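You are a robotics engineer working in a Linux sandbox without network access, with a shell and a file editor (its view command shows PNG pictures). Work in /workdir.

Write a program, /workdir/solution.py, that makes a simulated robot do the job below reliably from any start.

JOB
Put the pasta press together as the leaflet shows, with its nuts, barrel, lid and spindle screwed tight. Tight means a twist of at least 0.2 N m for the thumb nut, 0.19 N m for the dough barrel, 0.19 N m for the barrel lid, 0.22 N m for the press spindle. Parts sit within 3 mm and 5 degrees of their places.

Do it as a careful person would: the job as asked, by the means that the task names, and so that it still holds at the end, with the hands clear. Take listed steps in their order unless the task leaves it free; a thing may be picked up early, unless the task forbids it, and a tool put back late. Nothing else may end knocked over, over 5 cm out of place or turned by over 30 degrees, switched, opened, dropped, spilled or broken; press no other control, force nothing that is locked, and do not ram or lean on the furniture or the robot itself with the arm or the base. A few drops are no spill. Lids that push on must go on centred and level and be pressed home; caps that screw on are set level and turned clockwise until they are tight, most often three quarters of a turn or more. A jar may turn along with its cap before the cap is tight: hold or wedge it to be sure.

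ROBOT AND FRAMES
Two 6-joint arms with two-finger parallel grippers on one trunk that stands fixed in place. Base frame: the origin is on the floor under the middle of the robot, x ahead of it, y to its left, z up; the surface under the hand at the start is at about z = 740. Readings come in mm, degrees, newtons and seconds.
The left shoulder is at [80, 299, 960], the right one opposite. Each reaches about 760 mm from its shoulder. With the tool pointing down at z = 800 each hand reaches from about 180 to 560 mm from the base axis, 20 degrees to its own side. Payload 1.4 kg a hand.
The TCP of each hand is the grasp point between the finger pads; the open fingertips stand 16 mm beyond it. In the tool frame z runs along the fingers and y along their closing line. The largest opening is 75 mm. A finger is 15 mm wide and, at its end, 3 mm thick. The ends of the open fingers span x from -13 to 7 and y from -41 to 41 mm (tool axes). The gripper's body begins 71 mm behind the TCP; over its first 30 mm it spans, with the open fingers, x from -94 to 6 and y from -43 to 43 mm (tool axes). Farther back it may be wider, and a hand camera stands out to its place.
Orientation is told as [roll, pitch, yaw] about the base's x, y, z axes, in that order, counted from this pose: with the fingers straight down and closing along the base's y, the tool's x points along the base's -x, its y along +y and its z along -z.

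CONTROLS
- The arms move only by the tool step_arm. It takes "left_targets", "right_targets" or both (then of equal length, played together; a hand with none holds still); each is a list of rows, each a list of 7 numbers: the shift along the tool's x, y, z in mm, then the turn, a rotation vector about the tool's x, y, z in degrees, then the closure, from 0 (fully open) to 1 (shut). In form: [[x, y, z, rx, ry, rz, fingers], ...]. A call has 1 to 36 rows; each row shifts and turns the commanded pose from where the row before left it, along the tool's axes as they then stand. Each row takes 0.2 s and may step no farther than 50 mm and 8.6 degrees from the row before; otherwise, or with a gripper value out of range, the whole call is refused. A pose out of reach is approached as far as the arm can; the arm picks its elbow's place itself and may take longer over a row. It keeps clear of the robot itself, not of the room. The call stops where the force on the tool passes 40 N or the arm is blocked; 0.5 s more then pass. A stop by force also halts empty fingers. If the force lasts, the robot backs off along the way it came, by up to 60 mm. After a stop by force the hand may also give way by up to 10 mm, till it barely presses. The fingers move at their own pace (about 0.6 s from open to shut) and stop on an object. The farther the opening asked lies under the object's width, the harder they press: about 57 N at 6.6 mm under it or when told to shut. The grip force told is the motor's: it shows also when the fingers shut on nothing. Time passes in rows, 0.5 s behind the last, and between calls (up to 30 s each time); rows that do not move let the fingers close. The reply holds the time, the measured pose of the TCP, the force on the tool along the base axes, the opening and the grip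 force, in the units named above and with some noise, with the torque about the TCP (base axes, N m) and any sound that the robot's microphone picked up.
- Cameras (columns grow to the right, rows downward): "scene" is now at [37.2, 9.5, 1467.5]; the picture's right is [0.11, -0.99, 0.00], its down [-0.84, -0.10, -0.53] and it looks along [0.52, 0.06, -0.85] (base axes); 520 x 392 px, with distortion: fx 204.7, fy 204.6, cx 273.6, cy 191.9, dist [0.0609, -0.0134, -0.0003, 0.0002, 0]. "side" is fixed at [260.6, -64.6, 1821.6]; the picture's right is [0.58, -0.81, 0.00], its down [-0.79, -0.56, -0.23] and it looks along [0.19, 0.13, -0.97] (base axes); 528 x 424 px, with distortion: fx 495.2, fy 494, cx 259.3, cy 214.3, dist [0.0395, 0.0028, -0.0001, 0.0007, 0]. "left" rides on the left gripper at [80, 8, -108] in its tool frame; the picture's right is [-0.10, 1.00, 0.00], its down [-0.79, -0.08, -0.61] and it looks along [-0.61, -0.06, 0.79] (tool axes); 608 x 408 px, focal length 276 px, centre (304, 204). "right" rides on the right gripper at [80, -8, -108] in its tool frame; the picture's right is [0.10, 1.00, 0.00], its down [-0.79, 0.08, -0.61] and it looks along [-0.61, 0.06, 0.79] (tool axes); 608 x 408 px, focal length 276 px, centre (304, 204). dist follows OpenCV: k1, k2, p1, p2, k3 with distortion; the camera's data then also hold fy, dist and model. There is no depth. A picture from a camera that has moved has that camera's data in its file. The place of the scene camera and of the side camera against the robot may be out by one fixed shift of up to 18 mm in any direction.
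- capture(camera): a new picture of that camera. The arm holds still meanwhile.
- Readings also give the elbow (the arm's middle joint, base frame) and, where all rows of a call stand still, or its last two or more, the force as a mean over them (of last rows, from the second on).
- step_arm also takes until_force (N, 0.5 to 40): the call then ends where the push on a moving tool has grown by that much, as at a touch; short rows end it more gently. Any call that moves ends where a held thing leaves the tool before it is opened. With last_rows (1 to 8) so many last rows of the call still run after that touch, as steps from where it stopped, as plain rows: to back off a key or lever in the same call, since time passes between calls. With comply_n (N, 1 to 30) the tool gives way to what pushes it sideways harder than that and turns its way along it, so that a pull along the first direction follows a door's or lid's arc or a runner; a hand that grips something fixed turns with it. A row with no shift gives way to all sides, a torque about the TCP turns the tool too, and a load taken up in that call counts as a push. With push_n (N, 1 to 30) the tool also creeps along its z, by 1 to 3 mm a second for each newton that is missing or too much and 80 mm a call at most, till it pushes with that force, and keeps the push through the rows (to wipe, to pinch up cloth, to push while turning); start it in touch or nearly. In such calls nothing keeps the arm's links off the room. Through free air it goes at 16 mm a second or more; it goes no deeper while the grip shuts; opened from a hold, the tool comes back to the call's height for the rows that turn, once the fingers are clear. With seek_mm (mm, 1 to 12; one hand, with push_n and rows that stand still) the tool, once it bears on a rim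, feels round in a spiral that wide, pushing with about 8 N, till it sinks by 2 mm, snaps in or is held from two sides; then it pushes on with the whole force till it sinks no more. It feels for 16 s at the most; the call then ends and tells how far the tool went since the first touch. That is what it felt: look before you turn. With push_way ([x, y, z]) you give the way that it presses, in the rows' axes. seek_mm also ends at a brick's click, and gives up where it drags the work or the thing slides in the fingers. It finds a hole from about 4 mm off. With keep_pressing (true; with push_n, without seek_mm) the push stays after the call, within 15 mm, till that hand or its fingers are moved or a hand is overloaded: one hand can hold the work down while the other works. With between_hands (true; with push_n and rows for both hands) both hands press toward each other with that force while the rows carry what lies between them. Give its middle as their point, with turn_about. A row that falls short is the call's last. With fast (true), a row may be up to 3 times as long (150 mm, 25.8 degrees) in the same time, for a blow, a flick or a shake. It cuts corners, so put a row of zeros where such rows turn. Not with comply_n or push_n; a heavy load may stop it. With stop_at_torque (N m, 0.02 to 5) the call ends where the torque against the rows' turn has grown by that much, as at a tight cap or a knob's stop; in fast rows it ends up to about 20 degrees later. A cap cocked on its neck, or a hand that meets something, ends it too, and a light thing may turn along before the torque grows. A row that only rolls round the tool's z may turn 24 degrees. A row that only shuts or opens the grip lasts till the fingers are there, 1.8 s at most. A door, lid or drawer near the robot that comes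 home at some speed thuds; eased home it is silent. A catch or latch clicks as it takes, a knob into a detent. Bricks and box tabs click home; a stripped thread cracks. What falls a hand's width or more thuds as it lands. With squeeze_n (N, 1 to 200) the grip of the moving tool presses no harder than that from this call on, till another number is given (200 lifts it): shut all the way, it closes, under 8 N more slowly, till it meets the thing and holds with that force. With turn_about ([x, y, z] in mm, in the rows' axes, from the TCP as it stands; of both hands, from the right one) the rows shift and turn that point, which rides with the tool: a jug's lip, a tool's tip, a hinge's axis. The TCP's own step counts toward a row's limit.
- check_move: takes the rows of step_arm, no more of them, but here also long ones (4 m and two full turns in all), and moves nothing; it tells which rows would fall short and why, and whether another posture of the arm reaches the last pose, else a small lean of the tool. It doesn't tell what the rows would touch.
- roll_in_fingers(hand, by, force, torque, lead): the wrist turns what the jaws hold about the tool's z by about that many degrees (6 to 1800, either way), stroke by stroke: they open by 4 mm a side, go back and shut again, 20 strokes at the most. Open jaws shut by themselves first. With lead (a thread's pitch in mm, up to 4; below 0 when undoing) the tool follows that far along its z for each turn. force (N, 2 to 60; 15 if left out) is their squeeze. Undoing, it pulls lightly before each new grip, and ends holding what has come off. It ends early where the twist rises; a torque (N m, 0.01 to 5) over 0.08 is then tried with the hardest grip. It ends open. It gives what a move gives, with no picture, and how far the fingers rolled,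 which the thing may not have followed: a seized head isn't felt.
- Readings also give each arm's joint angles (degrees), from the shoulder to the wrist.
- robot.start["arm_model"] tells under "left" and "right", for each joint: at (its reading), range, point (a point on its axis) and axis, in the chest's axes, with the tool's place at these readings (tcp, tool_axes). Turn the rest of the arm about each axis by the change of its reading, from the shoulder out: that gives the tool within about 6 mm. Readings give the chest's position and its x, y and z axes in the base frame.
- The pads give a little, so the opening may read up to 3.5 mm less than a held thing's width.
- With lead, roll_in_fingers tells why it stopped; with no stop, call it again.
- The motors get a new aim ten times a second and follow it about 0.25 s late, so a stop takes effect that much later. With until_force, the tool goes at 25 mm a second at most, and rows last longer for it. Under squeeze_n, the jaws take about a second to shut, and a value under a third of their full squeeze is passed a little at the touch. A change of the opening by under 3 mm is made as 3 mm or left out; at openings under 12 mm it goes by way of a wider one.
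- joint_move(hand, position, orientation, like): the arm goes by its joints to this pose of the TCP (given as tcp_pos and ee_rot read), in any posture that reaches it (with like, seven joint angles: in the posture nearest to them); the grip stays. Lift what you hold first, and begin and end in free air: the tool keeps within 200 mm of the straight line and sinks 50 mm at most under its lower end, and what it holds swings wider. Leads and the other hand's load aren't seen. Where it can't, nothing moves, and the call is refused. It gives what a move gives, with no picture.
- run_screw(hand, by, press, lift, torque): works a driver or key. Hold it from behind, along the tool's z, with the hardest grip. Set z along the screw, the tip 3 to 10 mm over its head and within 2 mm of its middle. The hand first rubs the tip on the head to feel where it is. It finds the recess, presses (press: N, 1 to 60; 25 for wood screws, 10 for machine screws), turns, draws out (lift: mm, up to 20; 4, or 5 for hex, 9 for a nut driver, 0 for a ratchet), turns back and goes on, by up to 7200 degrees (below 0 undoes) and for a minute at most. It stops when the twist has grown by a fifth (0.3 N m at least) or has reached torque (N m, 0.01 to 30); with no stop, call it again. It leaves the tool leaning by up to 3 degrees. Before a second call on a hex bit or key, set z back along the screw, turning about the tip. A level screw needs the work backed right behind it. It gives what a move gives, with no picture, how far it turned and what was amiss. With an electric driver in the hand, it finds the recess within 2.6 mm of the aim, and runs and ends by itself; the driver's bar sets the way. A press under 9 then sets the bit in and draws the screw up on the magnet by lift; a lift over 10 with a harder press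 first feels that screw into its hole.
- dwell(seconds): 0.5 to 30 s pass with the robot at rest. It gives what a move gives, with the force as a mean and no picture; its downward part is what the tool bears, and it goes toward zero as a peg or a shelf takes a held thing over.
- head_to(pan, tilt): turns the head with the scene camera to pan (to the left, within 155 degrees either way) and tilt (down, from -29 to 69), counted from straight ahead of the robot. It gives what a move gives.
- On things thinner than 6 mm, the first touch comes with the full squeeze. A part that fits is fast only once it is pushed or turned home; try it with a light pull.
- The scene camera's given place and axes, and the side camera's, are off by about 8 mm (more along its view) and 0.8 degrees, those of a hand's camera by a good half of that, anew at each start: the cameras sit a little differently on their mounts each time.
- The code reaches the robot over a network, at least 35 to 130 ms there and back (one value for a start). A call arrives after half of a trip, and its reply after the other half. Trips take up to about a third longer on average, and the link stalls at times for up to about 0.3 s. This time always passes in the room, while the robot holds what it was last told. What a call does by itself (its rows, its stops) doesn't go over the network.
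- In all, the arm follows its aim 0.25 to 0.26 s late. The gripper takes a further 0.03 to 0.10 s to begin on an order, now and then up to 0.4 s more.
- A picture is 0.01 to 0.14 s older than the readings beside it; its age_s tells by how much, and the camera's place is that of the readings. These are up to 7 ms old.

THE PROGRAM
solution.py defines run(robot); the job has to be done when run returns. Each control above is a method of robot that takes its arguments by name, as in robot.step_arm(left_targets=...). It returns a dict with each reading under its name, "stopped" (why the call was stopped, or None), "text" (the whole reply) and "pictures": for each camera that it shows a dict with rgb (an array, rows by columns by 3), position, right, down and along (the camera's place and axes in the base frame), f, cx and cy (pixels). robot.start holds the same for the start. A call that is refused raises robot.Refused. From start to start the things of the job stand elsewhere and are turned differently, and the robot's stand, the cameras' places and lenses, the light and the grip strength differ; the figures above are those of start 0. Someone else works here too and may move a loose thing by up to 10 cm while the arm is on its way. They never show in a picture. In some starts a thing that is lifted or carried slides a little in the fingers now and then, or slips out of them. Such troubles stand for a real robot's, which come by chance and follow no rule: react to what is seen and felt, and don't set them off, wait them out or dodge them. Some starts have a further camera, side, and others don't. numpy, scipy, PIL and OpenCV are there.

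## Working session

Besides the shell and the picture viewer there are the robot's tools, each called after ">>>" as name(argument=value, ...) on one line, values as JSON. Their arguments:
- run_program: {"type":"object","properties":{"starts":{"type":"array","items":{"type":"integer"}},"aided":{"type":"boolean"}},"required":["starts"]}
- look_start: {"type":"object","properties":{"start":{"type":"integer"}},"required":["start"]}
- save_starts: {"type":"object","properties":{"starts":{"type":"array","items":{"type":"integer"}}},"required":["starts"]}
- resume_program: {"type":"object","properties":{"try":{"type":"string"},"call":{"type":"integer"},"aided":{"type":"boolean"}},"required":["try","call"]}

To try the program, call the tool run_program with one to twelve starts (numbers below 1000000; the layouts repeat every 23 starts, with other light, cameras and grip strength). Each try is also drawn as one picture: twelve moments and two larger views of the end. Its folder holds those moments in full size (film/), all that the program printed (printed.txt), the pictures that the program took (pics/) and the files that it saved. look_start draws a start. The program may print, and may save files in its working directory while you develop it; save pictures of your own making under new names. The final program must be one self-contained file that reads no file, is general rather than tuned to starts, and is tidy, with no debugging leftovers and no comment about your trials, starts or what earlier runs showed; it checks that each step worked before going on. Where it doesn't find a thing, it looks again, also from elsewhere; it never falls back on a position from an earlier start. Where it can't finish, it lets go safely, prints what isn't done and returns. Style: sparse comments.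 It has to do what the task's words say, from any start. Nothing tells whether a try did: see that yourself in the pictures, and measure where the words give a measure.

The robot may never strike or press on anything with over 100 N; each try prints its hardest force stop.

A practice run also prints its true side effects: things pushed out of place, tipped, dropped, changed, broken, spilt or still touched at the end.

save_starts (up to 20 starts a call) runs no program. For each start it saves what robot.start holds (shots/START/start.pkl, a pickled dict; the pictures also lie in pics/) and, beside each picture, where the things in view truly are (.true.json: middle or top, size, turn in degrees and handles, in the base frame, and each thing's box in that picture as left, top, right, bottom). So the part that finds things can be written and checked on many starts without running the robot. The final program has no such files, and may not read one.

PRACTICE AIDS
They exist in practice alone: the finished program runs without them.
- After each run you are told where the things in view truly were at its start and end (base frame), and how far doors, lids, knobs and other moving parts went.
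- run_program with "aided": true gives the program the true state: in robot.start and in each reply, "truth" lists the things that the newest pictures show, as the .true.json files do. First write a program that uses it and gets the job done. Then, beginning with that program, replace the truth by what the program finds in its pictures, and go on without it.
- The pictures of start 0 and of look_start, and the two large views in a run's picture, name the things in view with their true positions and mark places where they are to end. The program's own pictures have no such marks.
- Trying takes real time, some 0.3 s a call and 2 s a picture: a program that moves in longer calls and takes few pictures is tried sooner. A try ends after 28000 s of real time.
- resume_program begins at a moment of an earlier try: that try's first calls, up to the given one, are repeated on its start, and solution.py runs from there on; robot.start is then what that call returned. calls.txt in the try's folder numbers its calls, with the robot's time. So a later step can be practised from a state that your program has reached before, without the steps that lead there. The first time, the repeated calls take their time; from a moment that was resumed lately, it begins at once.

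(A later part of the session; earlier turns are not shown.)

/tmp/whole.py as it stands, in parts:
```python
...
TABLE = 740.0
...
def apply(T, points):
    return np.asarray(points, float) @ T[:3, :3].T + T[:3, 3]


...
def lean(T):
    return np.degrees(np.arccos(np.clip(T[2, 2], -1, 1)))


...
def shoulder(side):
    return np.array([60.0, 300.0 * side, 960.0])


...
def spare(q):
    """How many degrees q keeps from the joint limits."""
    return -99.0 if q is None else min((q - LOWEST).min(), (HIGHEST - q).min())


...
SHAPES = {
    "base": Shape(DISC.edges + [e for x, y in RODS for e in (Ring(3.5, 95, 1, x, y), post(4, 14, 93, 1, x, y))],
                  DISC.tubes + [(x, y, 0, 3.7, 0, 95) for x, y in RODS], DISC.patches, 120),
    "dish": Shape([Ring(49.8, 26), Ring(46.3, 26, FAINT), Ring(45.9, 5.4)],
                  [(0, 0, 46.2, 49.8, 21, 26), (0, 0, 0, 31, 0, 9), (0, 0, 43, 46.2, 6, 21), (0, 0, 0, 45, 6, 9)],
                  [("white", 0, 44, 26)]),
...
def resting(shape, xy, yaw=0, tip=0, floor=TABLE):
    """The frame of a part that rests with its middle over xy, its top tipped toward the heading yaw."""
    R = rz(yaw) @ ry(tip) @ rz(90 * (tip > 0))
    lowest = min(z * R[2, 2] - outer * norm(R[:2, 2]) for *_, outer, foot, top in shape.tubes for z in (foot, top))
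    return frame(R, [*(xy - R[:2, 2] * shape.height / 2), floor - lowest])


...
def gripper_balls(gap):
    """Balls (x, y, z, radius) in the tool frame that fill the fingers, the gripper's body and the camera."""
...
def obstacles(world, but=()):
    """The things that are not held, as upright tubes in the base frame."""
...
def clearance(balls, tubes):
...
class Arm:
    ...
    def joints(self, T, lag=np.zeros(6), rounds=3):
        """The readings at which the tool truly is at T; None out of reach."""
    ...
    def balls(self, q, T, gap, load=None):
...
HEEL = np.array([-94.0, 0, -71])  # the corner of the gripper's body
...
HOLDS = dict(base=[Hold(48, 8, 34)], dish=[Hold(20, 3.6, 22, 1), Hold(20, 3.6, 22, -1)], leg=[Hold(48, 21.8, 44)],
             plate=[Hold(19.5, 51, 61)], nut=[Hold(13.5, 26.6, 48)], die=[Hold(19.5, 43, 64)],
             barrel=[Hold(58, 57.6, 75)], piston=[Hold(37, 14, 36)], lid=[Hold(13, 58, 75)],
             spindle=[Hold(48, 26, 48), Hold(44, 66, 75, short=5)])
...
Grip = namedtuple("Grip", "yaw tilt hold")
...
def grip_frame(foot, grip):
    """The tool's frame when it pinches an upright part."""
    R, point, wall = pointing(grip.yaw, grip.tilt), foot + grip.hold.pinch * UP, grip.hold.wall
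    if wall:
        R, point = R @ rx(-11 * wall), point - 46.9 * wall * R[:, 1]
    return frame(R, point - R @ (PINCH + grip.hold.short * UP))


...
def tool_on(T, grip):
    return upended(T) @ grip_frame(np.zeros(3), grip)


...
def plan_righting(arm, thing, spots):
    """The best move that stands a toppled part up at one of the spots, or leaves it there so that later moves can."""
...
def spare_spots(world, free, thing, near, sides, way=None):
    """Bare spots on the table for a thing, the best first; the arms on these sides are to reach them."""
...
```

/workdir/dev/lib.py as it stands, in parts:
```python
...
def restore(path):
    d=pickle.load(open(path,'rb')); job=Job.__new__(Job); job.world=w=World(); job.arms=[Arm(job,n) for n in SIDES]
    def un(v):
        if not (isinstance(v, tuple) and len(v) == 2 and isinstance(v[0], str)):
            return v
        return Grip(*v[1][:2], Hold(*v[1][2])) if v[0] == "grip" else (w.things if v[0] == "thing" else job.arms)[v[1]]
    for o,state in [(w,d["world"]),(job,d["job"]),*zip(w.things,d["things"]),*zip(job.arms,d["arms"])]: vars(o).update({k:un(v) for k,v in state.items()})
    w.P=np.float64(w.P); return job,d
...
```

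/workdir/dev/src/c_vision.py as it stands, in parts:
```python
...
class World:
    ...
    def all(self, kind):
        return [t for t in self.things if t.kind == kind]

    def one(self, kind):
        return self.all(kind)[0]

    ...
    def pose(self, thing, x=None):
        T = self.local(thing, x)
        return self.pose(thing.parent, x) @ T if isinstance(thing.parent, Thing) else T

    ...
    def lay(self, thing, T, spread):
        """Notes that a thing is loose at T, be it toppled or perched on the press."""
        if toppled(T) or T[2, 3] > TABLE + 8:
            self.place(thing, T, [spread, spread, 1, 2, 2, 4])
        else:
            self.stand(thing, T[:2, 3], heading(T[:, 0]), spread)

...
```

View /tmp/a.png

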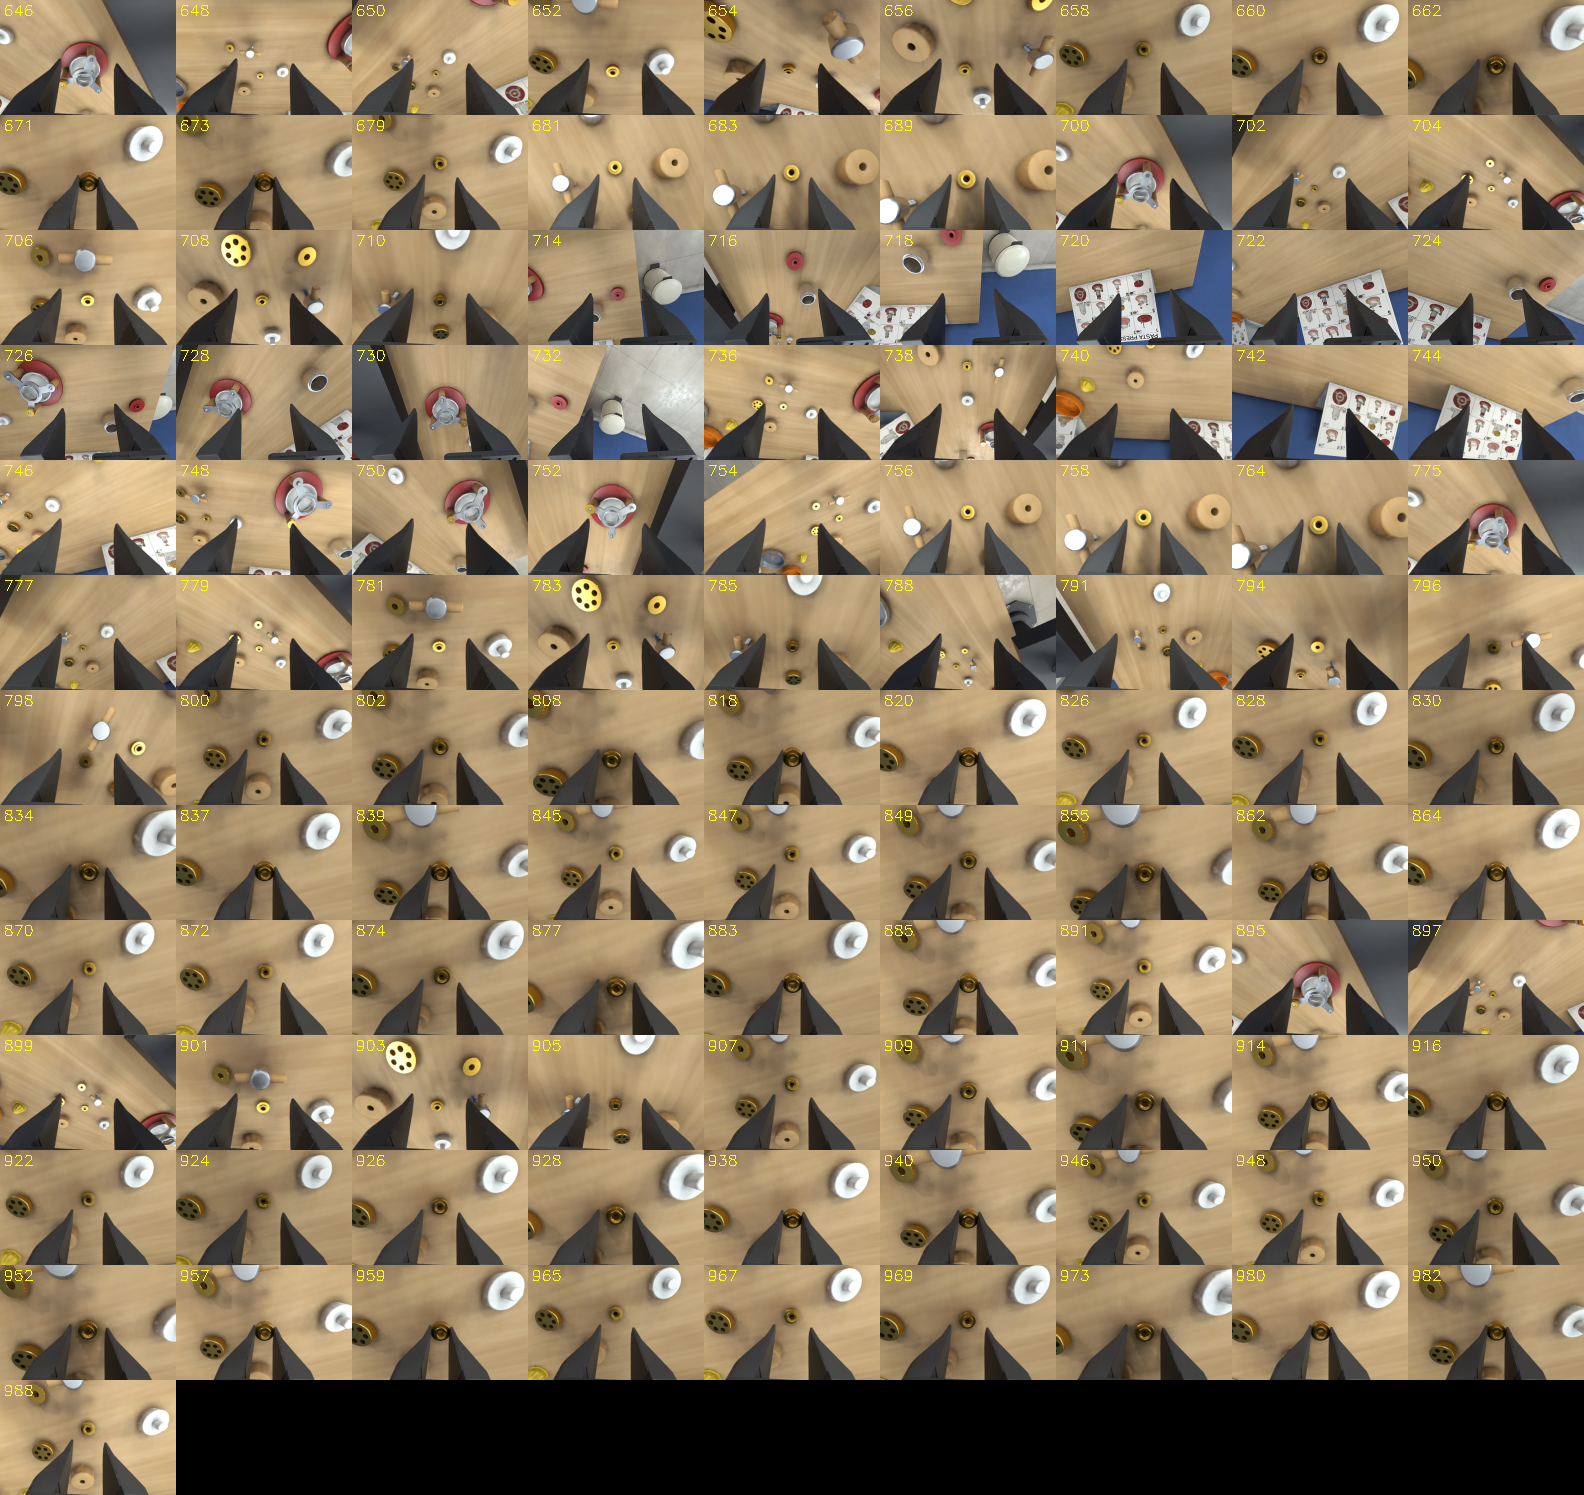

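```bash
cd /workdir/dev; cat harness.py; grep -n "TRACE\|CHECKPOINT" src/*.py | cut -c1-190; cat fake.py | head -60
```

```text
# ================================================================ development harness
import os, pickle, sys, time, traceback
cv2.setNumThreads(1)
np.set_printoptions(precision=2, suppress=True, linewidth=200, legacy="1.25")
_LOG = open("out.txt", "w", buffering=1)
os.makedirs("ov", exist_ok=True)
DEV = dict(n=0, t=0.0, truth=[], rig=None, robot=None)
NAME = {'pasta press base': 'base', 'pasta dish': 'dish', 'three-armed plate': 'plate', 'wooden leg': 'leg', 'pasta die': 'die',
        'dough piston': 'piston', 'dough barrel': 'barrel', 'barrel lid': 'lid', 'press spindle': 'spindle', 'thumb nut': 'nut',
        'spindle holder': 'holder'}


def TRACE(*a):
    a = [round(float(v), 2) if isinstance(v, (float, np.floating)) else v for v in a]
    print(f"{DEV['t']:.0f}s #{DEV['n']}", *a, file=_LOG)


_call = Rig.call


def _traced_call(self, control, **k):
    DEV["rig"] = self
    try:
        r = _call(self, control, **k)
    except Exception as e:
        DEV["n"] += 1
        TRACE("REFUSED", control, e)
        raise
    DEV["n"] += 1
    DEV["t"] = r.get("time", DEV["t"])
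    DEV["reply"] = r
    if DEV["t"] > DEV.get("cap", 2300):
        raise RuntimeError("TIME CAP")
    if r.get("truth"):
        DEV["truth"] = r["truth"]
    if r["stopped"]:
        TRACE("STOPPED", control, r["stopped"])
    for line in r["text"].splitlines():
        if "sound" in line or "microphone" in line or "hear" in line:
            TRACE("SOUND", line)
    if control not in ("step_arm", "capture", "joint_move", "dwell") or "seek_mm" in k:
        TRACE("TEXT", " | ".join(l for l in r["text"].splitlines() if not l.startswith(("left_", "right_", "chest", "head", "time")))[:500])
    return r


Rig.call = _traced_call
_read = Arm.read


def _full_read(self, reply):
    _read(self, reply)
    self.force, self.squeeze = np.array(reply[self.name + "_force"]), reply[self.name + "_gripper_force"]


Arm.read = _full_read
_send, SENDS = Arm.send, []


def _logged_send(self, aims, opening=None, **options):
    before, aim = self.q, self.aim
    out = _send(self, aims, opening, **options)
    SENDS.append((sys._getframe(1).f_code.co_name, self.side, DEV["n"], before, aim, np.array(aims), self.q, self.held and self.held.kind, self.force, self.moment))
    return out


Arm.send = _logged_send
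_look = Arm.look
os.makedirs("st", exist_ok=True)


def _saved_look(self):
    pic = _look(self)
    if self.world.one("base").known:
        d = _plain(self.rig, ("free",))
        d["world"]["P"] = np.float32(d["world"]["P"])
        pickle.dump(dict(d, pic=(pic.side, pic.q, pic.lag, pic.gap, pic.f), truth=DEV["truth"],
                         png=cv2.imencode(".png", DEV["reply"]["pictures"][self.name]["rgb"][:300])[1]), open(f"st/{DEV['n']:04d}.pkl", "wb"))
    return pic


Arm.look = _saved_look


def save_overlay(w, pic, name):
    im = cv2.resize(np.uint8(pic.image[:, :, ::-1]), None, fx=2, fy=2, interpolation=cv2.INTER_CUBIC)
    for t, X, u, n, _ in w.outlines(pic, list(w.scene(pic)), w.x):
        for p in u:
            cv2.circle(im, tuple(int(v) for v in (p + .5) * 2), 1, (0, 255, 0) if (t.match or 0) >= .5 else (255, 0, 255), -1)
    cv2.putText(im, name, (5, 22), 0, .8, (0, 0, 255), 2)
    cv2.imwrite(f"ov/{name}.jpg", im)


def SHOW(job, pic):
    w = job.world
    save_overlay(w, pic, f"{DEV['n']:04d}")
    TRACE("look", " ".join(f"{t.kind}{'*' * (t.parent in (1, -1))}:{t.match:.2f}" for t in w.things if t.match is not None))


def TRUTH(kind):
    return " ".join(f"({t['centre'][0]:.0f},{t['centre'][1]:.0f} z{t['foot_top_z'][0] - 740:.0f}-{t['foot_top_z'][1] - 740:.0f} yaw{t['yaw']:.0f} tilt{t['tilt']})"
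                    for t in DEV["truth"] if NAME.get(t["name"]) == kind and (kind == "base" or t["foot_top_z"][0] > 741))


def _plain(job, skip=()):
    w = job.world
    index = {t: i for i, t in enumerate(w.things)}
    ref = lambda v: ("thing", index[v]) if isinstance(v, Thing) else ("arm", job.arms.index(v)) if isinstance(v, Arm) else ("grip", (*v[:2], tuple(v[2]))) if isinstance(v, Grip) else v
    pack = lambda o, skip: {k: ref(v) for k, v in vars(o).items() if k not in skip}
    return dict(n=DEV["n"], t=DEV["t"], world=pack(w, ("things",)), things=[pack(t, ("shape",)) for t in w.things],
                arms=[pack(a, ("rig", "world")) for a in job.arms], job=pack(job, ("robot", "world", "arms", "pictures") + skip))


def CHECKPOINT(job, label):
    pickle.dump(_plain(job), open(f"ck_{DEV['n']:04d}.pkl", "wb"))
    TRACE("CHECKPOINT", label)


def RESTORE(job, path):
    d, w = pickle.load(open(path, "rb")), job.world
    def un(v):
        if not (isinstance(v, tuple) and len(v) == 2 and isinstance(v[0], str)):
            return v
        return Grip(*v[1][:2], Hold(*v[1][2])) if v[0] == "grip" else (w.things if v[0] == "thing" else job.arms)[v[1]]
    for o, state in [(w, d["world"]), (job, d["job"]), *zip(w.things, d["things"]), *zip(job.arms, d["arms"])]:
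        vars(o).update({k: un(v) for k, v in state.items()})
    DEV["n"], DEV["t"] = d["n"], d["t"]
    w.P = np.float64(w.P)


def guarded(body):
    def run(robot):
        DEV["robot"] = robot
        t0 = time.process_time()
        try:
            body(robot)
        except Exception:
            traceback.print_exc(file=_LOG)
            print("CRASH", traceback.format_exc()[-150:])
        pickle.dump(SENDS, open("sends.pkl", "wb"))
        TRACE("END cpu", round(time.process_time() - t0))
    return run
src/d_finding.py:118:    TRACE("best pose", sorted({k: round(s) for s, k in sorted((s, round(lean(T))) for s, T in poses)}.items()))
src/e_arm.py:153:                TRACE("send stopped", [line for line in reply["text"].splitlines() if "reach" in line], self.force, self.moment)
src/e_arm.py:266:            TRACE("settle", error)
src/g_hands.py:69:        TRACE("picked out", [(t.kind, t.known and self.world.pose(t)[:2, 3]) for t in missing])
src/g_hands.py:94:        TRACE("inspected", thing.kind, np.array(matches), self.world.local(thing)[:3, 3], TRUTH(thing.kind))
src/g_hands.py:110:        TRACE("examined", thing.kind, np.array(matches), apply(world.pose(thing), UP * thing.shape.height / 2), lean(world.pose(thing)), TRUTH(thing.kind))
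src/g_hands.py:123:        TRACE("spots", [(round(s, 2), T[:3, 3].round()) for s, T in upright[:3]], [(round(s, 2), xy) for s, xy in odd[:4]])
src/g_hands.py:183:        TRACE("take", thing.kind, "pinch at", apply(L, [0, 0, grip.hold.pinch]), "lean", turn_of(arm.tool()[:3, :3] @ tool_on(world.pose(thing), grip)[:3, :3].T))
src/g_hands.py:185:        TRACE("gap", arm.gap, arm.squeeze)
src/g_hands.py:205:        TRACE("held", thing.match, world.local(thing)[:3, 3], turn_of(world.local(thing)[:3, :3] @ thing.axes.T), arm.gap, "truth", TRUTH(thing.kind))
src/g_hands.py:238:        TRACE("set down", (arm.tool() @ self.world.local(thing))[:3, 3], lean(arm.tool() @ self.world.local(thing)))
src/g_hands.py:263:            TRACE("ASIDE", part.kind, move.cost, move.arm and move.arm.name, move.take, move.put, None if move.target is None else move.target[:2, 3])
src/g_hands.py:277:                TRACE("RIGHTING", thing.kind, move.cost, move.arm and move.arm.name, move.take, move.put, None if move.target is None else (move.target[:3, 3], lean(move.t
src/g_hands.py:312:        TRACE("HAUL", cost, arm.name, grip, way[0], way[-1])
src/g_hands.py:325:        TRACE("hauled", arm.tool()[:3, 3], goal[:3, 3], lag, arm.force)
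src/g_hands.py:332:        TRACE("base now", world.pose(base)[:2, 3], heading(world.pose(base)[:, 0]), TRUTH("base"))
src/g_hands.py:345:            TRACE("SITE", site, there, [t.kind for t in blockers])
src/g_hands.py:353:            CHECKPOINT(self, "bring_base")
src/h_job.py:83:            TRACE("before", self.foot(arm))
src/h_job.py:85:            TRACE("peck", thing.kind, offset, self.foot(arm), "lean", lean(arm.tool() @ world.local(thing)), arm.aim - arm.q)
src/h_job.py:94:            TRACE("then", self.foot(arm))
src/h_job.py:106:            TRACE("slide", self.foot(arm), arm.aim - arm.q)
src/h_job.py:111:            TRACE("home", self.foot(arm), arm.aim - arm.q)
src/h_job.py:122:        TRACE("INSERT", thing.kind, thing.rod, move.cost, arm.name, move.take, move.put)
src/h_job.py:146:            TRACE("stroke", apply(arm.tool(), PINCH) - axis, arm.q[5], arm.aim - arm.q, arm.moment, arm.gap)
src/h_job.py:163:            TRACE("tighten", angle, arm.aim - arm.q, arm.moment, arm.gap)
src/h_job.py:212:                TRACE("back", count, height(), (arm.tool() - start())[:3, 3], arm.q[5])
src/h_job.py:216:                    TRACE("   seen", height(), "truth", TRUTH(kind))
src/h_job.py:237:        CHECKPOINT(self, "inserted")
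src/h_job.py:243:        TRACE("CHECK", kind, thing.match, world.local(thing)[:3, 3], lean(world.local(thing)), "truth", TRUTH(kind), TRUTH("base"))
src/h_job.py:249:        TRACE("FITTED", kind, thing.match, world.local(thing)[:3, 3], "truth", TRUTH(kind), TRUTH("base"))
src/h_job.py:250:        CHECKPOINT(self, kind)
src/h_job.py:299:        TRACE("FOUND", [(t.kind, world.pose(t)[:2, 3].round()) for t in world.things if t.known])
src/h_job.py:312:                TRACE("SETBACK", setback)
src/h_job.py:320:        CHECKPOINT(self, "surveyed")
"""fake.py layout [fault rate] : runs /workdir/solution.py (any build) on an ideal robot with stubbed sight"""
import runpy,os,sys,shutil,random
sys.path.insert(0,'/workdir/dev'); import lib, numpy as np, cv2
L=int(sys.argv[1]); RATE=float(sys.argv[2]) if len(sys.argv)>2 else 0; random.seed(L)
D=f'/tmp/fake_start{92+L}'; shutil.rmtree(D,ignore_errors=True); os.makedirs(D); os.chdir(D)
M=runpy.run_path('/workdir/solution.py'); G=M['turn'].__globals__; globals().update({k:v for k,v in G.items() if not k.startswith('__')})
rgb=cv2.imread('/workdir/shots/0/pics/000_left.png')[:,:,::-1].copy(); JOB=[]
init=Job.__init__
def _init(self,r): JOB.append(self); init(self,r)
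Job.__init__=_init
class Robot:
    class Refused(Exception): pass
    def __init__(s):
        s.cmd={h:station(v,*PARK) for h,v in SIDES.items()}; s.q={h:inverse(v,s.cmd[h]) for h,v in SIDES.items()}; s.gap=dict(left=75,right=75); s.t=0; s.tw=0; s.n=0; s.turning=0; s.start=s.reply()
    def reply(s,stopped=None,**k):
        r=dict(time=s.t,stopped=stopped,text='',pictures={},**k)
        for h,v in SIDES.items():
            T=forward(v,s.q[h]); r[h+'_tcp_pos']=T[:3,3].tolist(); r[h+'_ee_rot']=Rotation.from_matrix(T[:3,:3]@DOWN).as_euler('xyz',degrees=True).tolist()
            q=s.q[h]; r[h+'_joint angles']=[-v*q[0],q[1],0,q[2],q[3],90-v*q[4],-v*q[5]]
            r.update({h+'_finger_gap':s.gap[h],h+'_gripper_force':0,h+'_force':[0,0,0],h+'_moment':[0,0,s.tw]})
        return r
    def go(s,h,pulse=False):
        q=inverse(SIDES[h],s.cmd[h])
        if q is None: return
        lag=(Arm.TRAIL+Arm.drag(q))*(1.25 if pulse else 1); d=q+[0,.3+.4*s.turning,.15,0,0,0]-s.q[h]; s.q[h]=s.q[h]+np.sign(d)*np.maximum(abs(d)-lag,0)*(.6 if pulse else 1)
    def step_arm(s,left_targets=None,right_targets=None,fast=False,stop_at_torque=None,**o):
        h,rows=('left',left_targets) if left_targets else ('right',right_targets); assert 0<len(rows)<=36; arm=JOB[0].arms[h=='right']
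        s.n+=bool(stop_at_torque); s.turning=bool(stop_at_torque)
        for i,r in enumerate(rows):
            assert norm(r[:3])<=50*(1+2*fast) and norm(r[3:6])<=8.6*(1+2*fast) and 0<=r[6]<=1,r
            s.cmd[h]=s.cmd[h]@nudge(np.array(r[:6])); s.go(h,sys._getframe(3+('TRACE' in G)*2).f_code.co_name=='pulse'); s.t+=.2
            s.gap[h]=75*(1-r[6]) if r[6]<1 else (arm.taken_by.hold.width-.5 if s.gap[h]>0 and random.random()>RATE/30 else 0)
            if r[6]<1: s.tw=0
            if stop_at_torque and s.n%5==0 and i>len(rows)/2: s.tw=1; return s.reply('torque')
        s.t+=.5; return s.reply()
    def joint_move(s,hand,position,orientation):
        s.cmd[hand]=frame(Rotation.from_euler('xyz',orientation,degrees=True).as_matrix()@DOWN,position); s.go(hand); return s.reply()
    def capture(s,camera): return dict(stopped=None,text='',pictures={camera:dict(rgb=rgb,f=276.,cx=304,cy=204)})
    def dwell(s,seconds): return s.reply()
def observe(w,pic):
    pic.prepare(*w.cameras(pic,w.x))
    for t in w.things: t.match=.2 if random.random()<RATE*(1 if t is JOB[0].busy else 1.5*(t.parent is None and t.kind!='base')) else .9
World.observe=observe; World.find_heading=lambda *a:None
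def calibrate(w,pics):
    src=lib.world_of(L)
    for pic in pics: w.observe(pic)
    for t,u in zip(w.things,src.things):
        if u.known: w.place(t,src.pose(u),np.zeros(6))
def free_table(w,pics):
    free=np.ones(MAP_SIZE,np.uint8); cells=map_cells(); free[cells[...,0]<165]=0; free[cells[...,0]>760]=0
    return CELL*cv2.distanceTransform(np.pad(free,1),cv2.DIST_L2,5)[1:-1,1:-1]
def locate(w,pics,*a,**k):
    for t in w.things:
        if not t.known and t.kind!='holder' and random.random()<.8:
            T=w.pose(t); w.stand(t,SITE[-1]+np.random.normal(size=2)*8 if t.kind=='base' and SITE and norm(SITE[-1]-T[:2,3])<90 else T[:2,3] if not t.parent else (400,250),heading(T[:,0]),1)
def candidates(w,pics,t,slack,floor=TABLE):
    T=w.pose(t); xy=T[:2,3] if T[2,3]<TABLE+40 and gaps_to(w,w.one('base'),T[:2,3])>40 else spare_spots(w,JOB[0].free,t,T[:2,3],[1])[0]
    return [(.6,resting(t.shape,xy))]*(floor==TABLE and random.random()<.8)
def best_pose(w,pics,t,xy): return resting(t.shape,xy,random.random()*360,random.choice((0,0,*TIPS.get(t.kind,()))))
SITE=[]; _ps=plan_site
```

```bash
cd /workdir/dev; cat lib.py | head -60; ls ../runs/047_start134/ck_* | tr '\n' ' '; sed -n 470,600p ../solution.py | grep -n "def " ; sed -n '/^def best_pose/,/^def [a-z]*_/p' src/d_finding.py | head -50
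```

```text
import glob,pickle,sys,time
_src=''.join(open(f).read() for f in sorted(glob.glob('/workdir/dev/src/[a-z]_*.py')))
open('/tmp/whole.py','w').write(_src)
exec(compile(_src,'/tmp/whole.py','exec'))
TR=[]
def TRACE(*a): TR.append(a)
np.set_printoptions(legacy="1.25")
np.set_printoptions(precision=2,suppress=True,linewidth=190)
NAME={'pasta press base':'base','pasta dish':'dish','three-armed plate':'plate','wooden leg':'leg','pasta die':'die','dough piston':'piston','dough barrel':'barrel','barrel lid':'lid','press spindle':'spindle','thumb nut':'nut','spindle holder':'holder'}
def read_pose(r,h): return frame(Rotation.from_euler('xyz',r[h+'_ee_rot'],degrees=True).as_matrix()@DOWN,r[h+'_tcp_pos'])
def truth_of(t):
    xy=np.array(t['centre'][:2],float)
    if 'plate' in t['name']: xy+=(rz(t['yaw'])@[0,-17.5,0])[:2]
    return NAME.get(t['name']),xy,t['yaw']
def load_old(d):
    log=pickle.load(open(d+'/log.pkl','rb')); pics=[]; truth={}
    for n,k,r in log:
        if 'left_tcp_pos' in r: last=r
        for t in r.get('truth',[]): truth[t['name'],tuple(t['centre'][:2])]=t
        if n=='capture' and k['camera'] in SIDES:
            h=k['camera']; s=SIDES[h]; q=inverse(s,read_pose(last,h)); c=k['cmd'][h]
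            pics.append(Picture(r['pictures'][h],s,q,q-inverse(s,frame(c[1],c[0])),last[h+'_finger_gap']))
    return pics,[truth_of(t) for t in truth.values() if t['name'] in NAME]
def overlay(w,pic,sc=2,fingers=True):
    im=cv2.resize(np.uint8(pic.image[:,:,::-1]),None,fx=sc,fy=sc,interpolation=cv2.INTER_CUBIC)
    for t,X,u,n,_ in w.outlines(pic,[None]*fingers+list(w.scene(pic)),w.x):
        for p in u: cv2.circle(im,tuple(int(v) for v in (p+.5)*sc),1 if sc>1.4 else 0,(0,255,0) if t is None or (t.match or 0)>=.5 else (255,0,255),-1)
    return im
def grid(ims,cols,out='/tmp/a.png'):
    ims=ims+[ims[0]*0]*(-len(ims)%cols); cv2.imwrite(out,np.vstack([np.hstack(ims[i:i+cols]) for i in range(0,len(ims),cols)]))
import json
def layout(s):
    T={}
    for f in glob.glob(f'/workdir/shots/{s}/pics/*.true.json'):
        d=json.load(open(f)); d=d if isinstance(d,list) else d.get('things',d)
        for t in d: T[t['name'],tuple(t['centre'][:2])]=t
    return list(T.values())
def world_of(s):
    w=World()
    for t in layout(s):
        if t['name'] in NAME:
            k,xy,yaw=truth_of(t); th=[u for u in w.all(k) if not u.known]
            if th: w.stand(th[0],xy,yaw,1)
    return w
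class FakeRobot: pass
def restore(path):
    d=pickle.load(open(path,'rb')); job=Job.__new__(Job); job.world=w=World(); job.arms=[Arm(job,n) for n in SIDES]
    def un(v):
        if not (isinstance(v, tuple) and len(v) == 2 and isinstance(v[0], str)):
            return v
        return Grip(*v[1][:2], Hold(*v[1][2])) if v[0] == "grip" else (w.things if v[0] == "thing" else job.arms)[v[1]]
    for o,state in [(w,d["world"]),(job,d["job"]),*zip(w.things,d["things"]),*zip(job.arms,d["arms"])]: vars(o).update({k:un(v) for k,v in state.items()})
    w.P=np.float64(w.P); return job,d
def replay(run,n):
    """the job as it stood before picture n was used, and that picture"""
    run=f'/workdir/runs/{run}'; job,d=restore(f'{run}/st/{n:04d}.pkl'); side,q,lag,gap,f=d['pic']
    pic=Picture(dict(rgb=cv2.imdecode(d['png'],1),f=f,cx=304,cy=204),side,q,lag,gap); job.truth=d['truth']
    return job,pic
def SHOW(*a): pass
def CHECKPOINT(*a): pass
../runs/047_start134/ck_0047.pkl ../runs/047_start134/ck_0066.pkl ../runs/047_start134/ck_0086.pkl ../runs/047_start134/ck_0114.pkl ../runs/047_start134/ck_0137.pkl ../runs/047_start134/ck_0169.pkl ../runs/047_start134/ck_0170.pkl ../runs/047_start134/ck_0200.pkl ../runs/047_start134/ck_0201.pkl ../runs/047_start134/ck_0234.pkl ../runs/047_start134/ck_0235.pkl ../runs/047_start134/ck_0269.pkl ../runs/047_start134/ck_0270.pkl ../runs/047_start134/ck_0299.pkl ../runs/047_start134/ck_0300.pkl ../runs/047_start134/ck_0321.pkl ../runs/047_start134/ck_0353.pkl ../runs/047_start134/ck_0375.pkl ../runs/047_start134/ck_0406.pkl ../runs/047_start134/ck_0428.pkl ../runs/047_start134/ck_0459.pkl ../runs/047_start134/ck_0487.pkl ../runs/047_start134/ck_0488.pkl ../runs/047_start134/ck_0515.pkl ../runs/047_start134/ck_0531.pkl ../runs/047_start134/ck_0557.pkl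 ../runs/047_start134/ck_0558.pkl ../runs/047_start134/ck_0603.pkl ../runs/047_start134/ck_0619.pkl ../runs/047_start134/ck_0654.pkl ../runs/047_start134/ck_0701.pkl 2:    def __init__(self, kind, index):
15:    def __init__(self):
25:    def all(self, kind):
28:    def one(self, kind):
31:    def errors(self, side, x=None):
34:    def kept(self, side, q):
38:    def tool(self, side, q, lag):
41:    def local(self, thing, x=None):
45:    def pose(self, thing, x=None):
49:    def place(self, thing, T, spread, parent=None):
55:    def stand(self, thing, xy, yaw, spread, yaw_spread=5):
59:    def lay(self, thing, T, spread):
66:    def with_riders(self, thing):
74:    def loosen(self, thing, spread):
77:    def doubt(self, share):
82:    def cameras(self, pic, x):
87:    def in_camera(self, thing, cameras, x):
93:    def twists(self, pic, things, x):
110:    def scene(self, pic, x=None):
118:    def blockers(frames, A, shape, but=None):
119:        def near(t, B):
124:    def find_heading(self, pic, thing):
130:        def support(angle):
def best_pose(world, pics, thing, xy):
    """Of all the ways to rest on the table near xy, the one that explains most edges in the pictures."""
    def judge(pic, T, slack):
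        A = inv(pic.camera) @ T
        X, u, n, sure = pic.edges(shape, A, world.blockers(scenes[pic], A, shape))
        if len(u) < 8:
            return 0, T
        step, _ = pic.best_shift(u, n, sure, np.eye(2) * (slack * pic.f / A[2, 3]) ** 2)
        there, here = (pic.on_plane(u.mean(0) + k * step, apply(pic.camera, X.mean(0))[2]) for k in (1, 0))
        return (pic.support(u + step, n) - .3 * sure).sum(), shift(*there - here) @ T

    shape, scenes, poses = thing.shape, {pic: world.scene(pic) for pic in pics}, []
    for slack in (5 + shape.radius / 3, 3):
        for tip, pic in product((0, *TIPS.get(thing.kind, ())), pics):
            yaws = range(0, 360 if tip % 180 or tip and shape.period else shape.period or 1, 10)
            for _, T in sorted((judge(pic, resting(shape, xy, yaw, tip), slack) for yaw in yaws), key=best_first)[:3]:
                turned = [spun(T, apply(T, UP * shape.height / 2), angle) for angle in (-4, 0, 4)]
                poses += [(sum(judge(pic, T, 1.5)[0] for pic in pics), T) for T in turned]
        best = min(poses, key=best_first)[1]
        xy = apply(best, UP * shape.height / 2)[:2]
    TRACE("best pose", sorted({k: round(s) for s, k in sorted((s, round(lean(T))) for s, T in poses)}.items()))
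    return best


def candidates(world, pics, thing, slack, floor=TABLE):
    """Likely places of an upright part on the table or, on a higher floor, on the press, as (score, frame)."""
    def vacant(xy):
        if floor == TABLE:
            return all(norm(xy - p) > t.shape.core for t, p in places.items() if t.parent is None)
        return (norm(xy - places[world.one("base")]) < DISC.radius
                and all(norm(xy - p) > shape.core for t, p in places.items() if t.kind == thing.kind))

    shape, scenes = world.with_riders(thing), [(pic, world.scene(pic)) for pic in pics]
    places, tried, found = {t: world.pose(t)[:2, 3] for t in world.things if t.known}, [], []
    for _, xy, pic in sorted(((*hint, pic) for pic in pics for hint in hints(pic, shape, floor)), key=best_first):
        if vacant(xy) and sum(norm(xy - p) < 6 + slack for p in tried) < 2:
            tried.append(xy)
            score, T = min((verdict(world, [(pic, {})], shape, resting(shape, xy, yaw, 0, floor), 2.5)
                            for yaw in range(0, shape.period or 1, int(np.clip(shape.period / 18, 1, 10)))), key=best_first)
            if score > .15:
                found.append(verdict(world, scenes, shape, T, slack))
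    return found


def locate(world, pics, slack, least=.3):
    """Gives the things whose places are not known the best free candidates."""
    kinds = {t.kind: t for t in world.things if not t.known}
    found = [(*c, kind) for kind, thing in kinds.items() for c in candidates(world, pics, thing, slack)]
    taken = []
    for score, T, kind in sorted(found, key=best_first):
```

```bash
cd /workdir/dev; cp -r src src_bak6; cat > t41.py <<'E'
from lib import *
job,d=restore('/workdir/runs/047_start134/ck_0353.pkl'); w=job.world
for t in w.things: print(t.kind,t.fitted,w.pose(t)[:3,3])
P=dict(die=(434,-474),piston=(429,-255),barrel=(487,212),lid=(433,327))
for k,xy in P.items(): w.lay(w.one(k),resting(SHAPES[k],np.array(xy,float)),1)
nuts=[t for t in w.all('nut') if not t.fitted]
w.lay(nuts[0],resting(SHAPES['nut'],np.array([335.,-443])),1)
nut=nuts[1]
for xy in [(412,-371),(410,-325)]:
    w.lay(nut,resting(SHAPES['nut'],np.array(xy,float),0,180),1); T=w.pose(nut)
    t0=time.time()
    for arm in job.arms:
        spots=spare_spots(w,job.free,nut,T[:2,3],[arm.side])[:24:8]
        m=plan_righting(arm,nut,spots); print(arm.name,spots,m.cost,m.take,m.put,m.target is not None and lean(m.target))
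        if m.cost<99:
            G=tool_on(T,m.take); q=arm.joints(G); b=arm.balls(q,G,48); print(q,clearance(b,obstacles(w,[nut])),(b[:,2]-b[:,3]-TABLE).min(), b[np.argmin(b[:,2]-b[:,3])], apply(G,HEEL), G[:3,2])
    print(time.time()-t0)
arm=job.arms[1]
for kind in ('nut',):
  for r in (250,300,350,400,450,500):
    xy=shoulder(-1)[:2]+[r,0]; row=[]
    for tilt in (-50,-45,-40,-35,-30,30,35,40,45,50,55):
        best=max((spare(arm.joints(grip_frame(np.r_[xy,TABLE],Grip(y,tilt,HOLDS[kind][0])))),y) for y in range(-180,180,15))
        n=sum(spare(arm.joints(grip_frame(np.r_[xy,TABLE],Grip(y,tilt,HOLDS[kind][0]))))>3 for y in range(-180,180,15))
        row.append(f"{tilt}:{n}@{best[1]}")
    print(r,' '.join(row))
for tilt in (-50,-45,-40,-35,-30,30,35,40,45,50,55):
    G=grip_frame(np.r_[0,0,0],Grip(0,tilt,HOLDS['nut'][0])); b=gripper_balls(48); z=apply(G,b[:,:3])[:,2]-b[:,3]
    print(tilt,'fingers',z[b[:,2]>-60].min().round(1),'rest',z[b[:,2]<-60].min().round(1),'heel',apply(G,HEEL)[2].round(1))
E
python t41.py
```

```text
base False [294.81 -26.8  740.32]
dish True [295.03 -25.71 753.67]
leg True [241.11 -65.99 753.49]
leg True [287.97  37.9  753.85]
leg True [354.74 -53.15 753.58]
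plate True [294.06 -26.51 813.77]
nut True [355.05 -53.68 822.34]
nut False [ 348.64 -182.27  739.57]
nut False [ 332.67 -438.62  739.83]
die False [ 424.85 -472.28  740.02]
barrel False [481.28 218.28 739.77]
piston False [ 438.77 -232.59  741.05]
lid False [427.88 333.13 739.93]
spindle False [ 332.33 -364.97  740.04]
holder False [ 522.75 -409.32  739.86]
left [array([440., 100.]), array([395., 145.]), array([365., 160.])] inf Grip(yaw=0, tilt=172, hold=Hold(pinch=2, width=26.6, opening=48, wall=0, short=0)) Grip(yaw=0, tilt=172, hold=Hold(pinch=2, width=26.6, opening=48, wall=0, short=0)) 180.0
right [array([ 350., -530.]), array([ 365., -560.]), array([ 365., -575.])] 11.709561307253626 Grip(yaw=120, tilt=142, hold=Hold(pinch=2, width=26.6, opening=48, wall=0, short=0)) Grip(yaw=0, tilt=142, hold=Hold(pinch=2, width=26.6, opening=48, wall=0, short=0)) 90.0
[-34.77  45.17 114.52  23.71 -37.31  80.43] 1.5588842649635524 3.2731803359130254 [ 435.59 -381.19  744.8     1.53] [ 351.35 -476.05  756.21] [ 0.31  0.53 -0.79]
1.9134562015533447
left [array([440., 100.]), array([395., 145.]), array([365., 160.])] inf Grip(yaw=0, tilt=172, hold=Hold(pinch=2, width=26.6, opening=48, wall=0, short=0)) Grip(yaw=0, tilt=172, hold=Hold(pinch=2, width=26.6, opening=48, wall=0, short=0)) 180.0
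right [array([ 425., -365.]), array([ 440., -140.]), array([ 395., -170.])] 20.02831349086217 Grip(yaw=20, tilt=172, hold=Hold(pinch=2, width=26.6, opening=48, wall=0, short=0)) Grip(yaw=20, tilt=172, hold=Hold(pinch=2, width=26.6, opening=48, wall=0, short=0)) 180.0
[-7.01 49.   88.88 49.96 -1.68  9.25] 21.826885559786255 2.754113506093745 [ 419.7  -301.36  744.28    1.53] [ 506.74 -360.21  816.3 ] [-0.13  0.05 -0.99]
1.828495979309082
250 -50:16@90 -45:19@90 -40:19@-90 -35:19@-90 -30:18@75 30:13@-75 35:13@-75 40:9@-75 45:6@-75 50:6@60 55:5@60
300 -50:11@-105 -45:13@-105 -40:15@-105 -35:18@90 -30:18@-90 30:14@-75 35:13@-75 40:13@60 45:12@60 50:11@60 55:8@60
350 -50:8@-105 -45:10@-105 -40:10@-105 -35:12@90 -30:14@-90 30:14@60 35:13@60 40:13@60 45:12@60 50:12@60 55:11@60
400 -50:6@-105 -45:8@-105 -40:8@-105 -35:8@90 -30:10@90 30:14@-60 35:13@-60 40:13@-60 45:13@45 50:12@45 55:12@45
450 -50:6@-105 -45:6@-105 -40:6@-105 -35:6@-105 -30:8@-105 30:14@30 35:14@45 40:13@-45 45:13@-45 50:12@-45 55:12@30
500 -50:4@-105 -45:4@-105 -40:4@-105 -35:4@-105 -30:6@-105 30:13@0 35:13@0 40:13@15 45:13@-30 50:13@-30 55:11@-30
-50 fingers 5.5 rest -7.3 heel -7.6
-45 fingers 5.2 rest 2.9 heel 2.9
-40 fingers 4.9 rest 13.0 heel 13.5
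-35 fingers 4.6 rest 23.0 heel 24.1
-30 fingers 4.4 rest 32.8 heel 34.5
30 fingers 1.7 rest 56.5 heel 127.5
35 fingers 1.5 rest 45.1 heel 130.7
40 fingers 1.4 rest 33.2 heel 133.0
45 fingers 1.4 rest 21.0 heel 134.4
50 fingers 1.4 rest 8.6 heel 134.9
55 fingers 1.5 rest -4.0 heel 134.4
```

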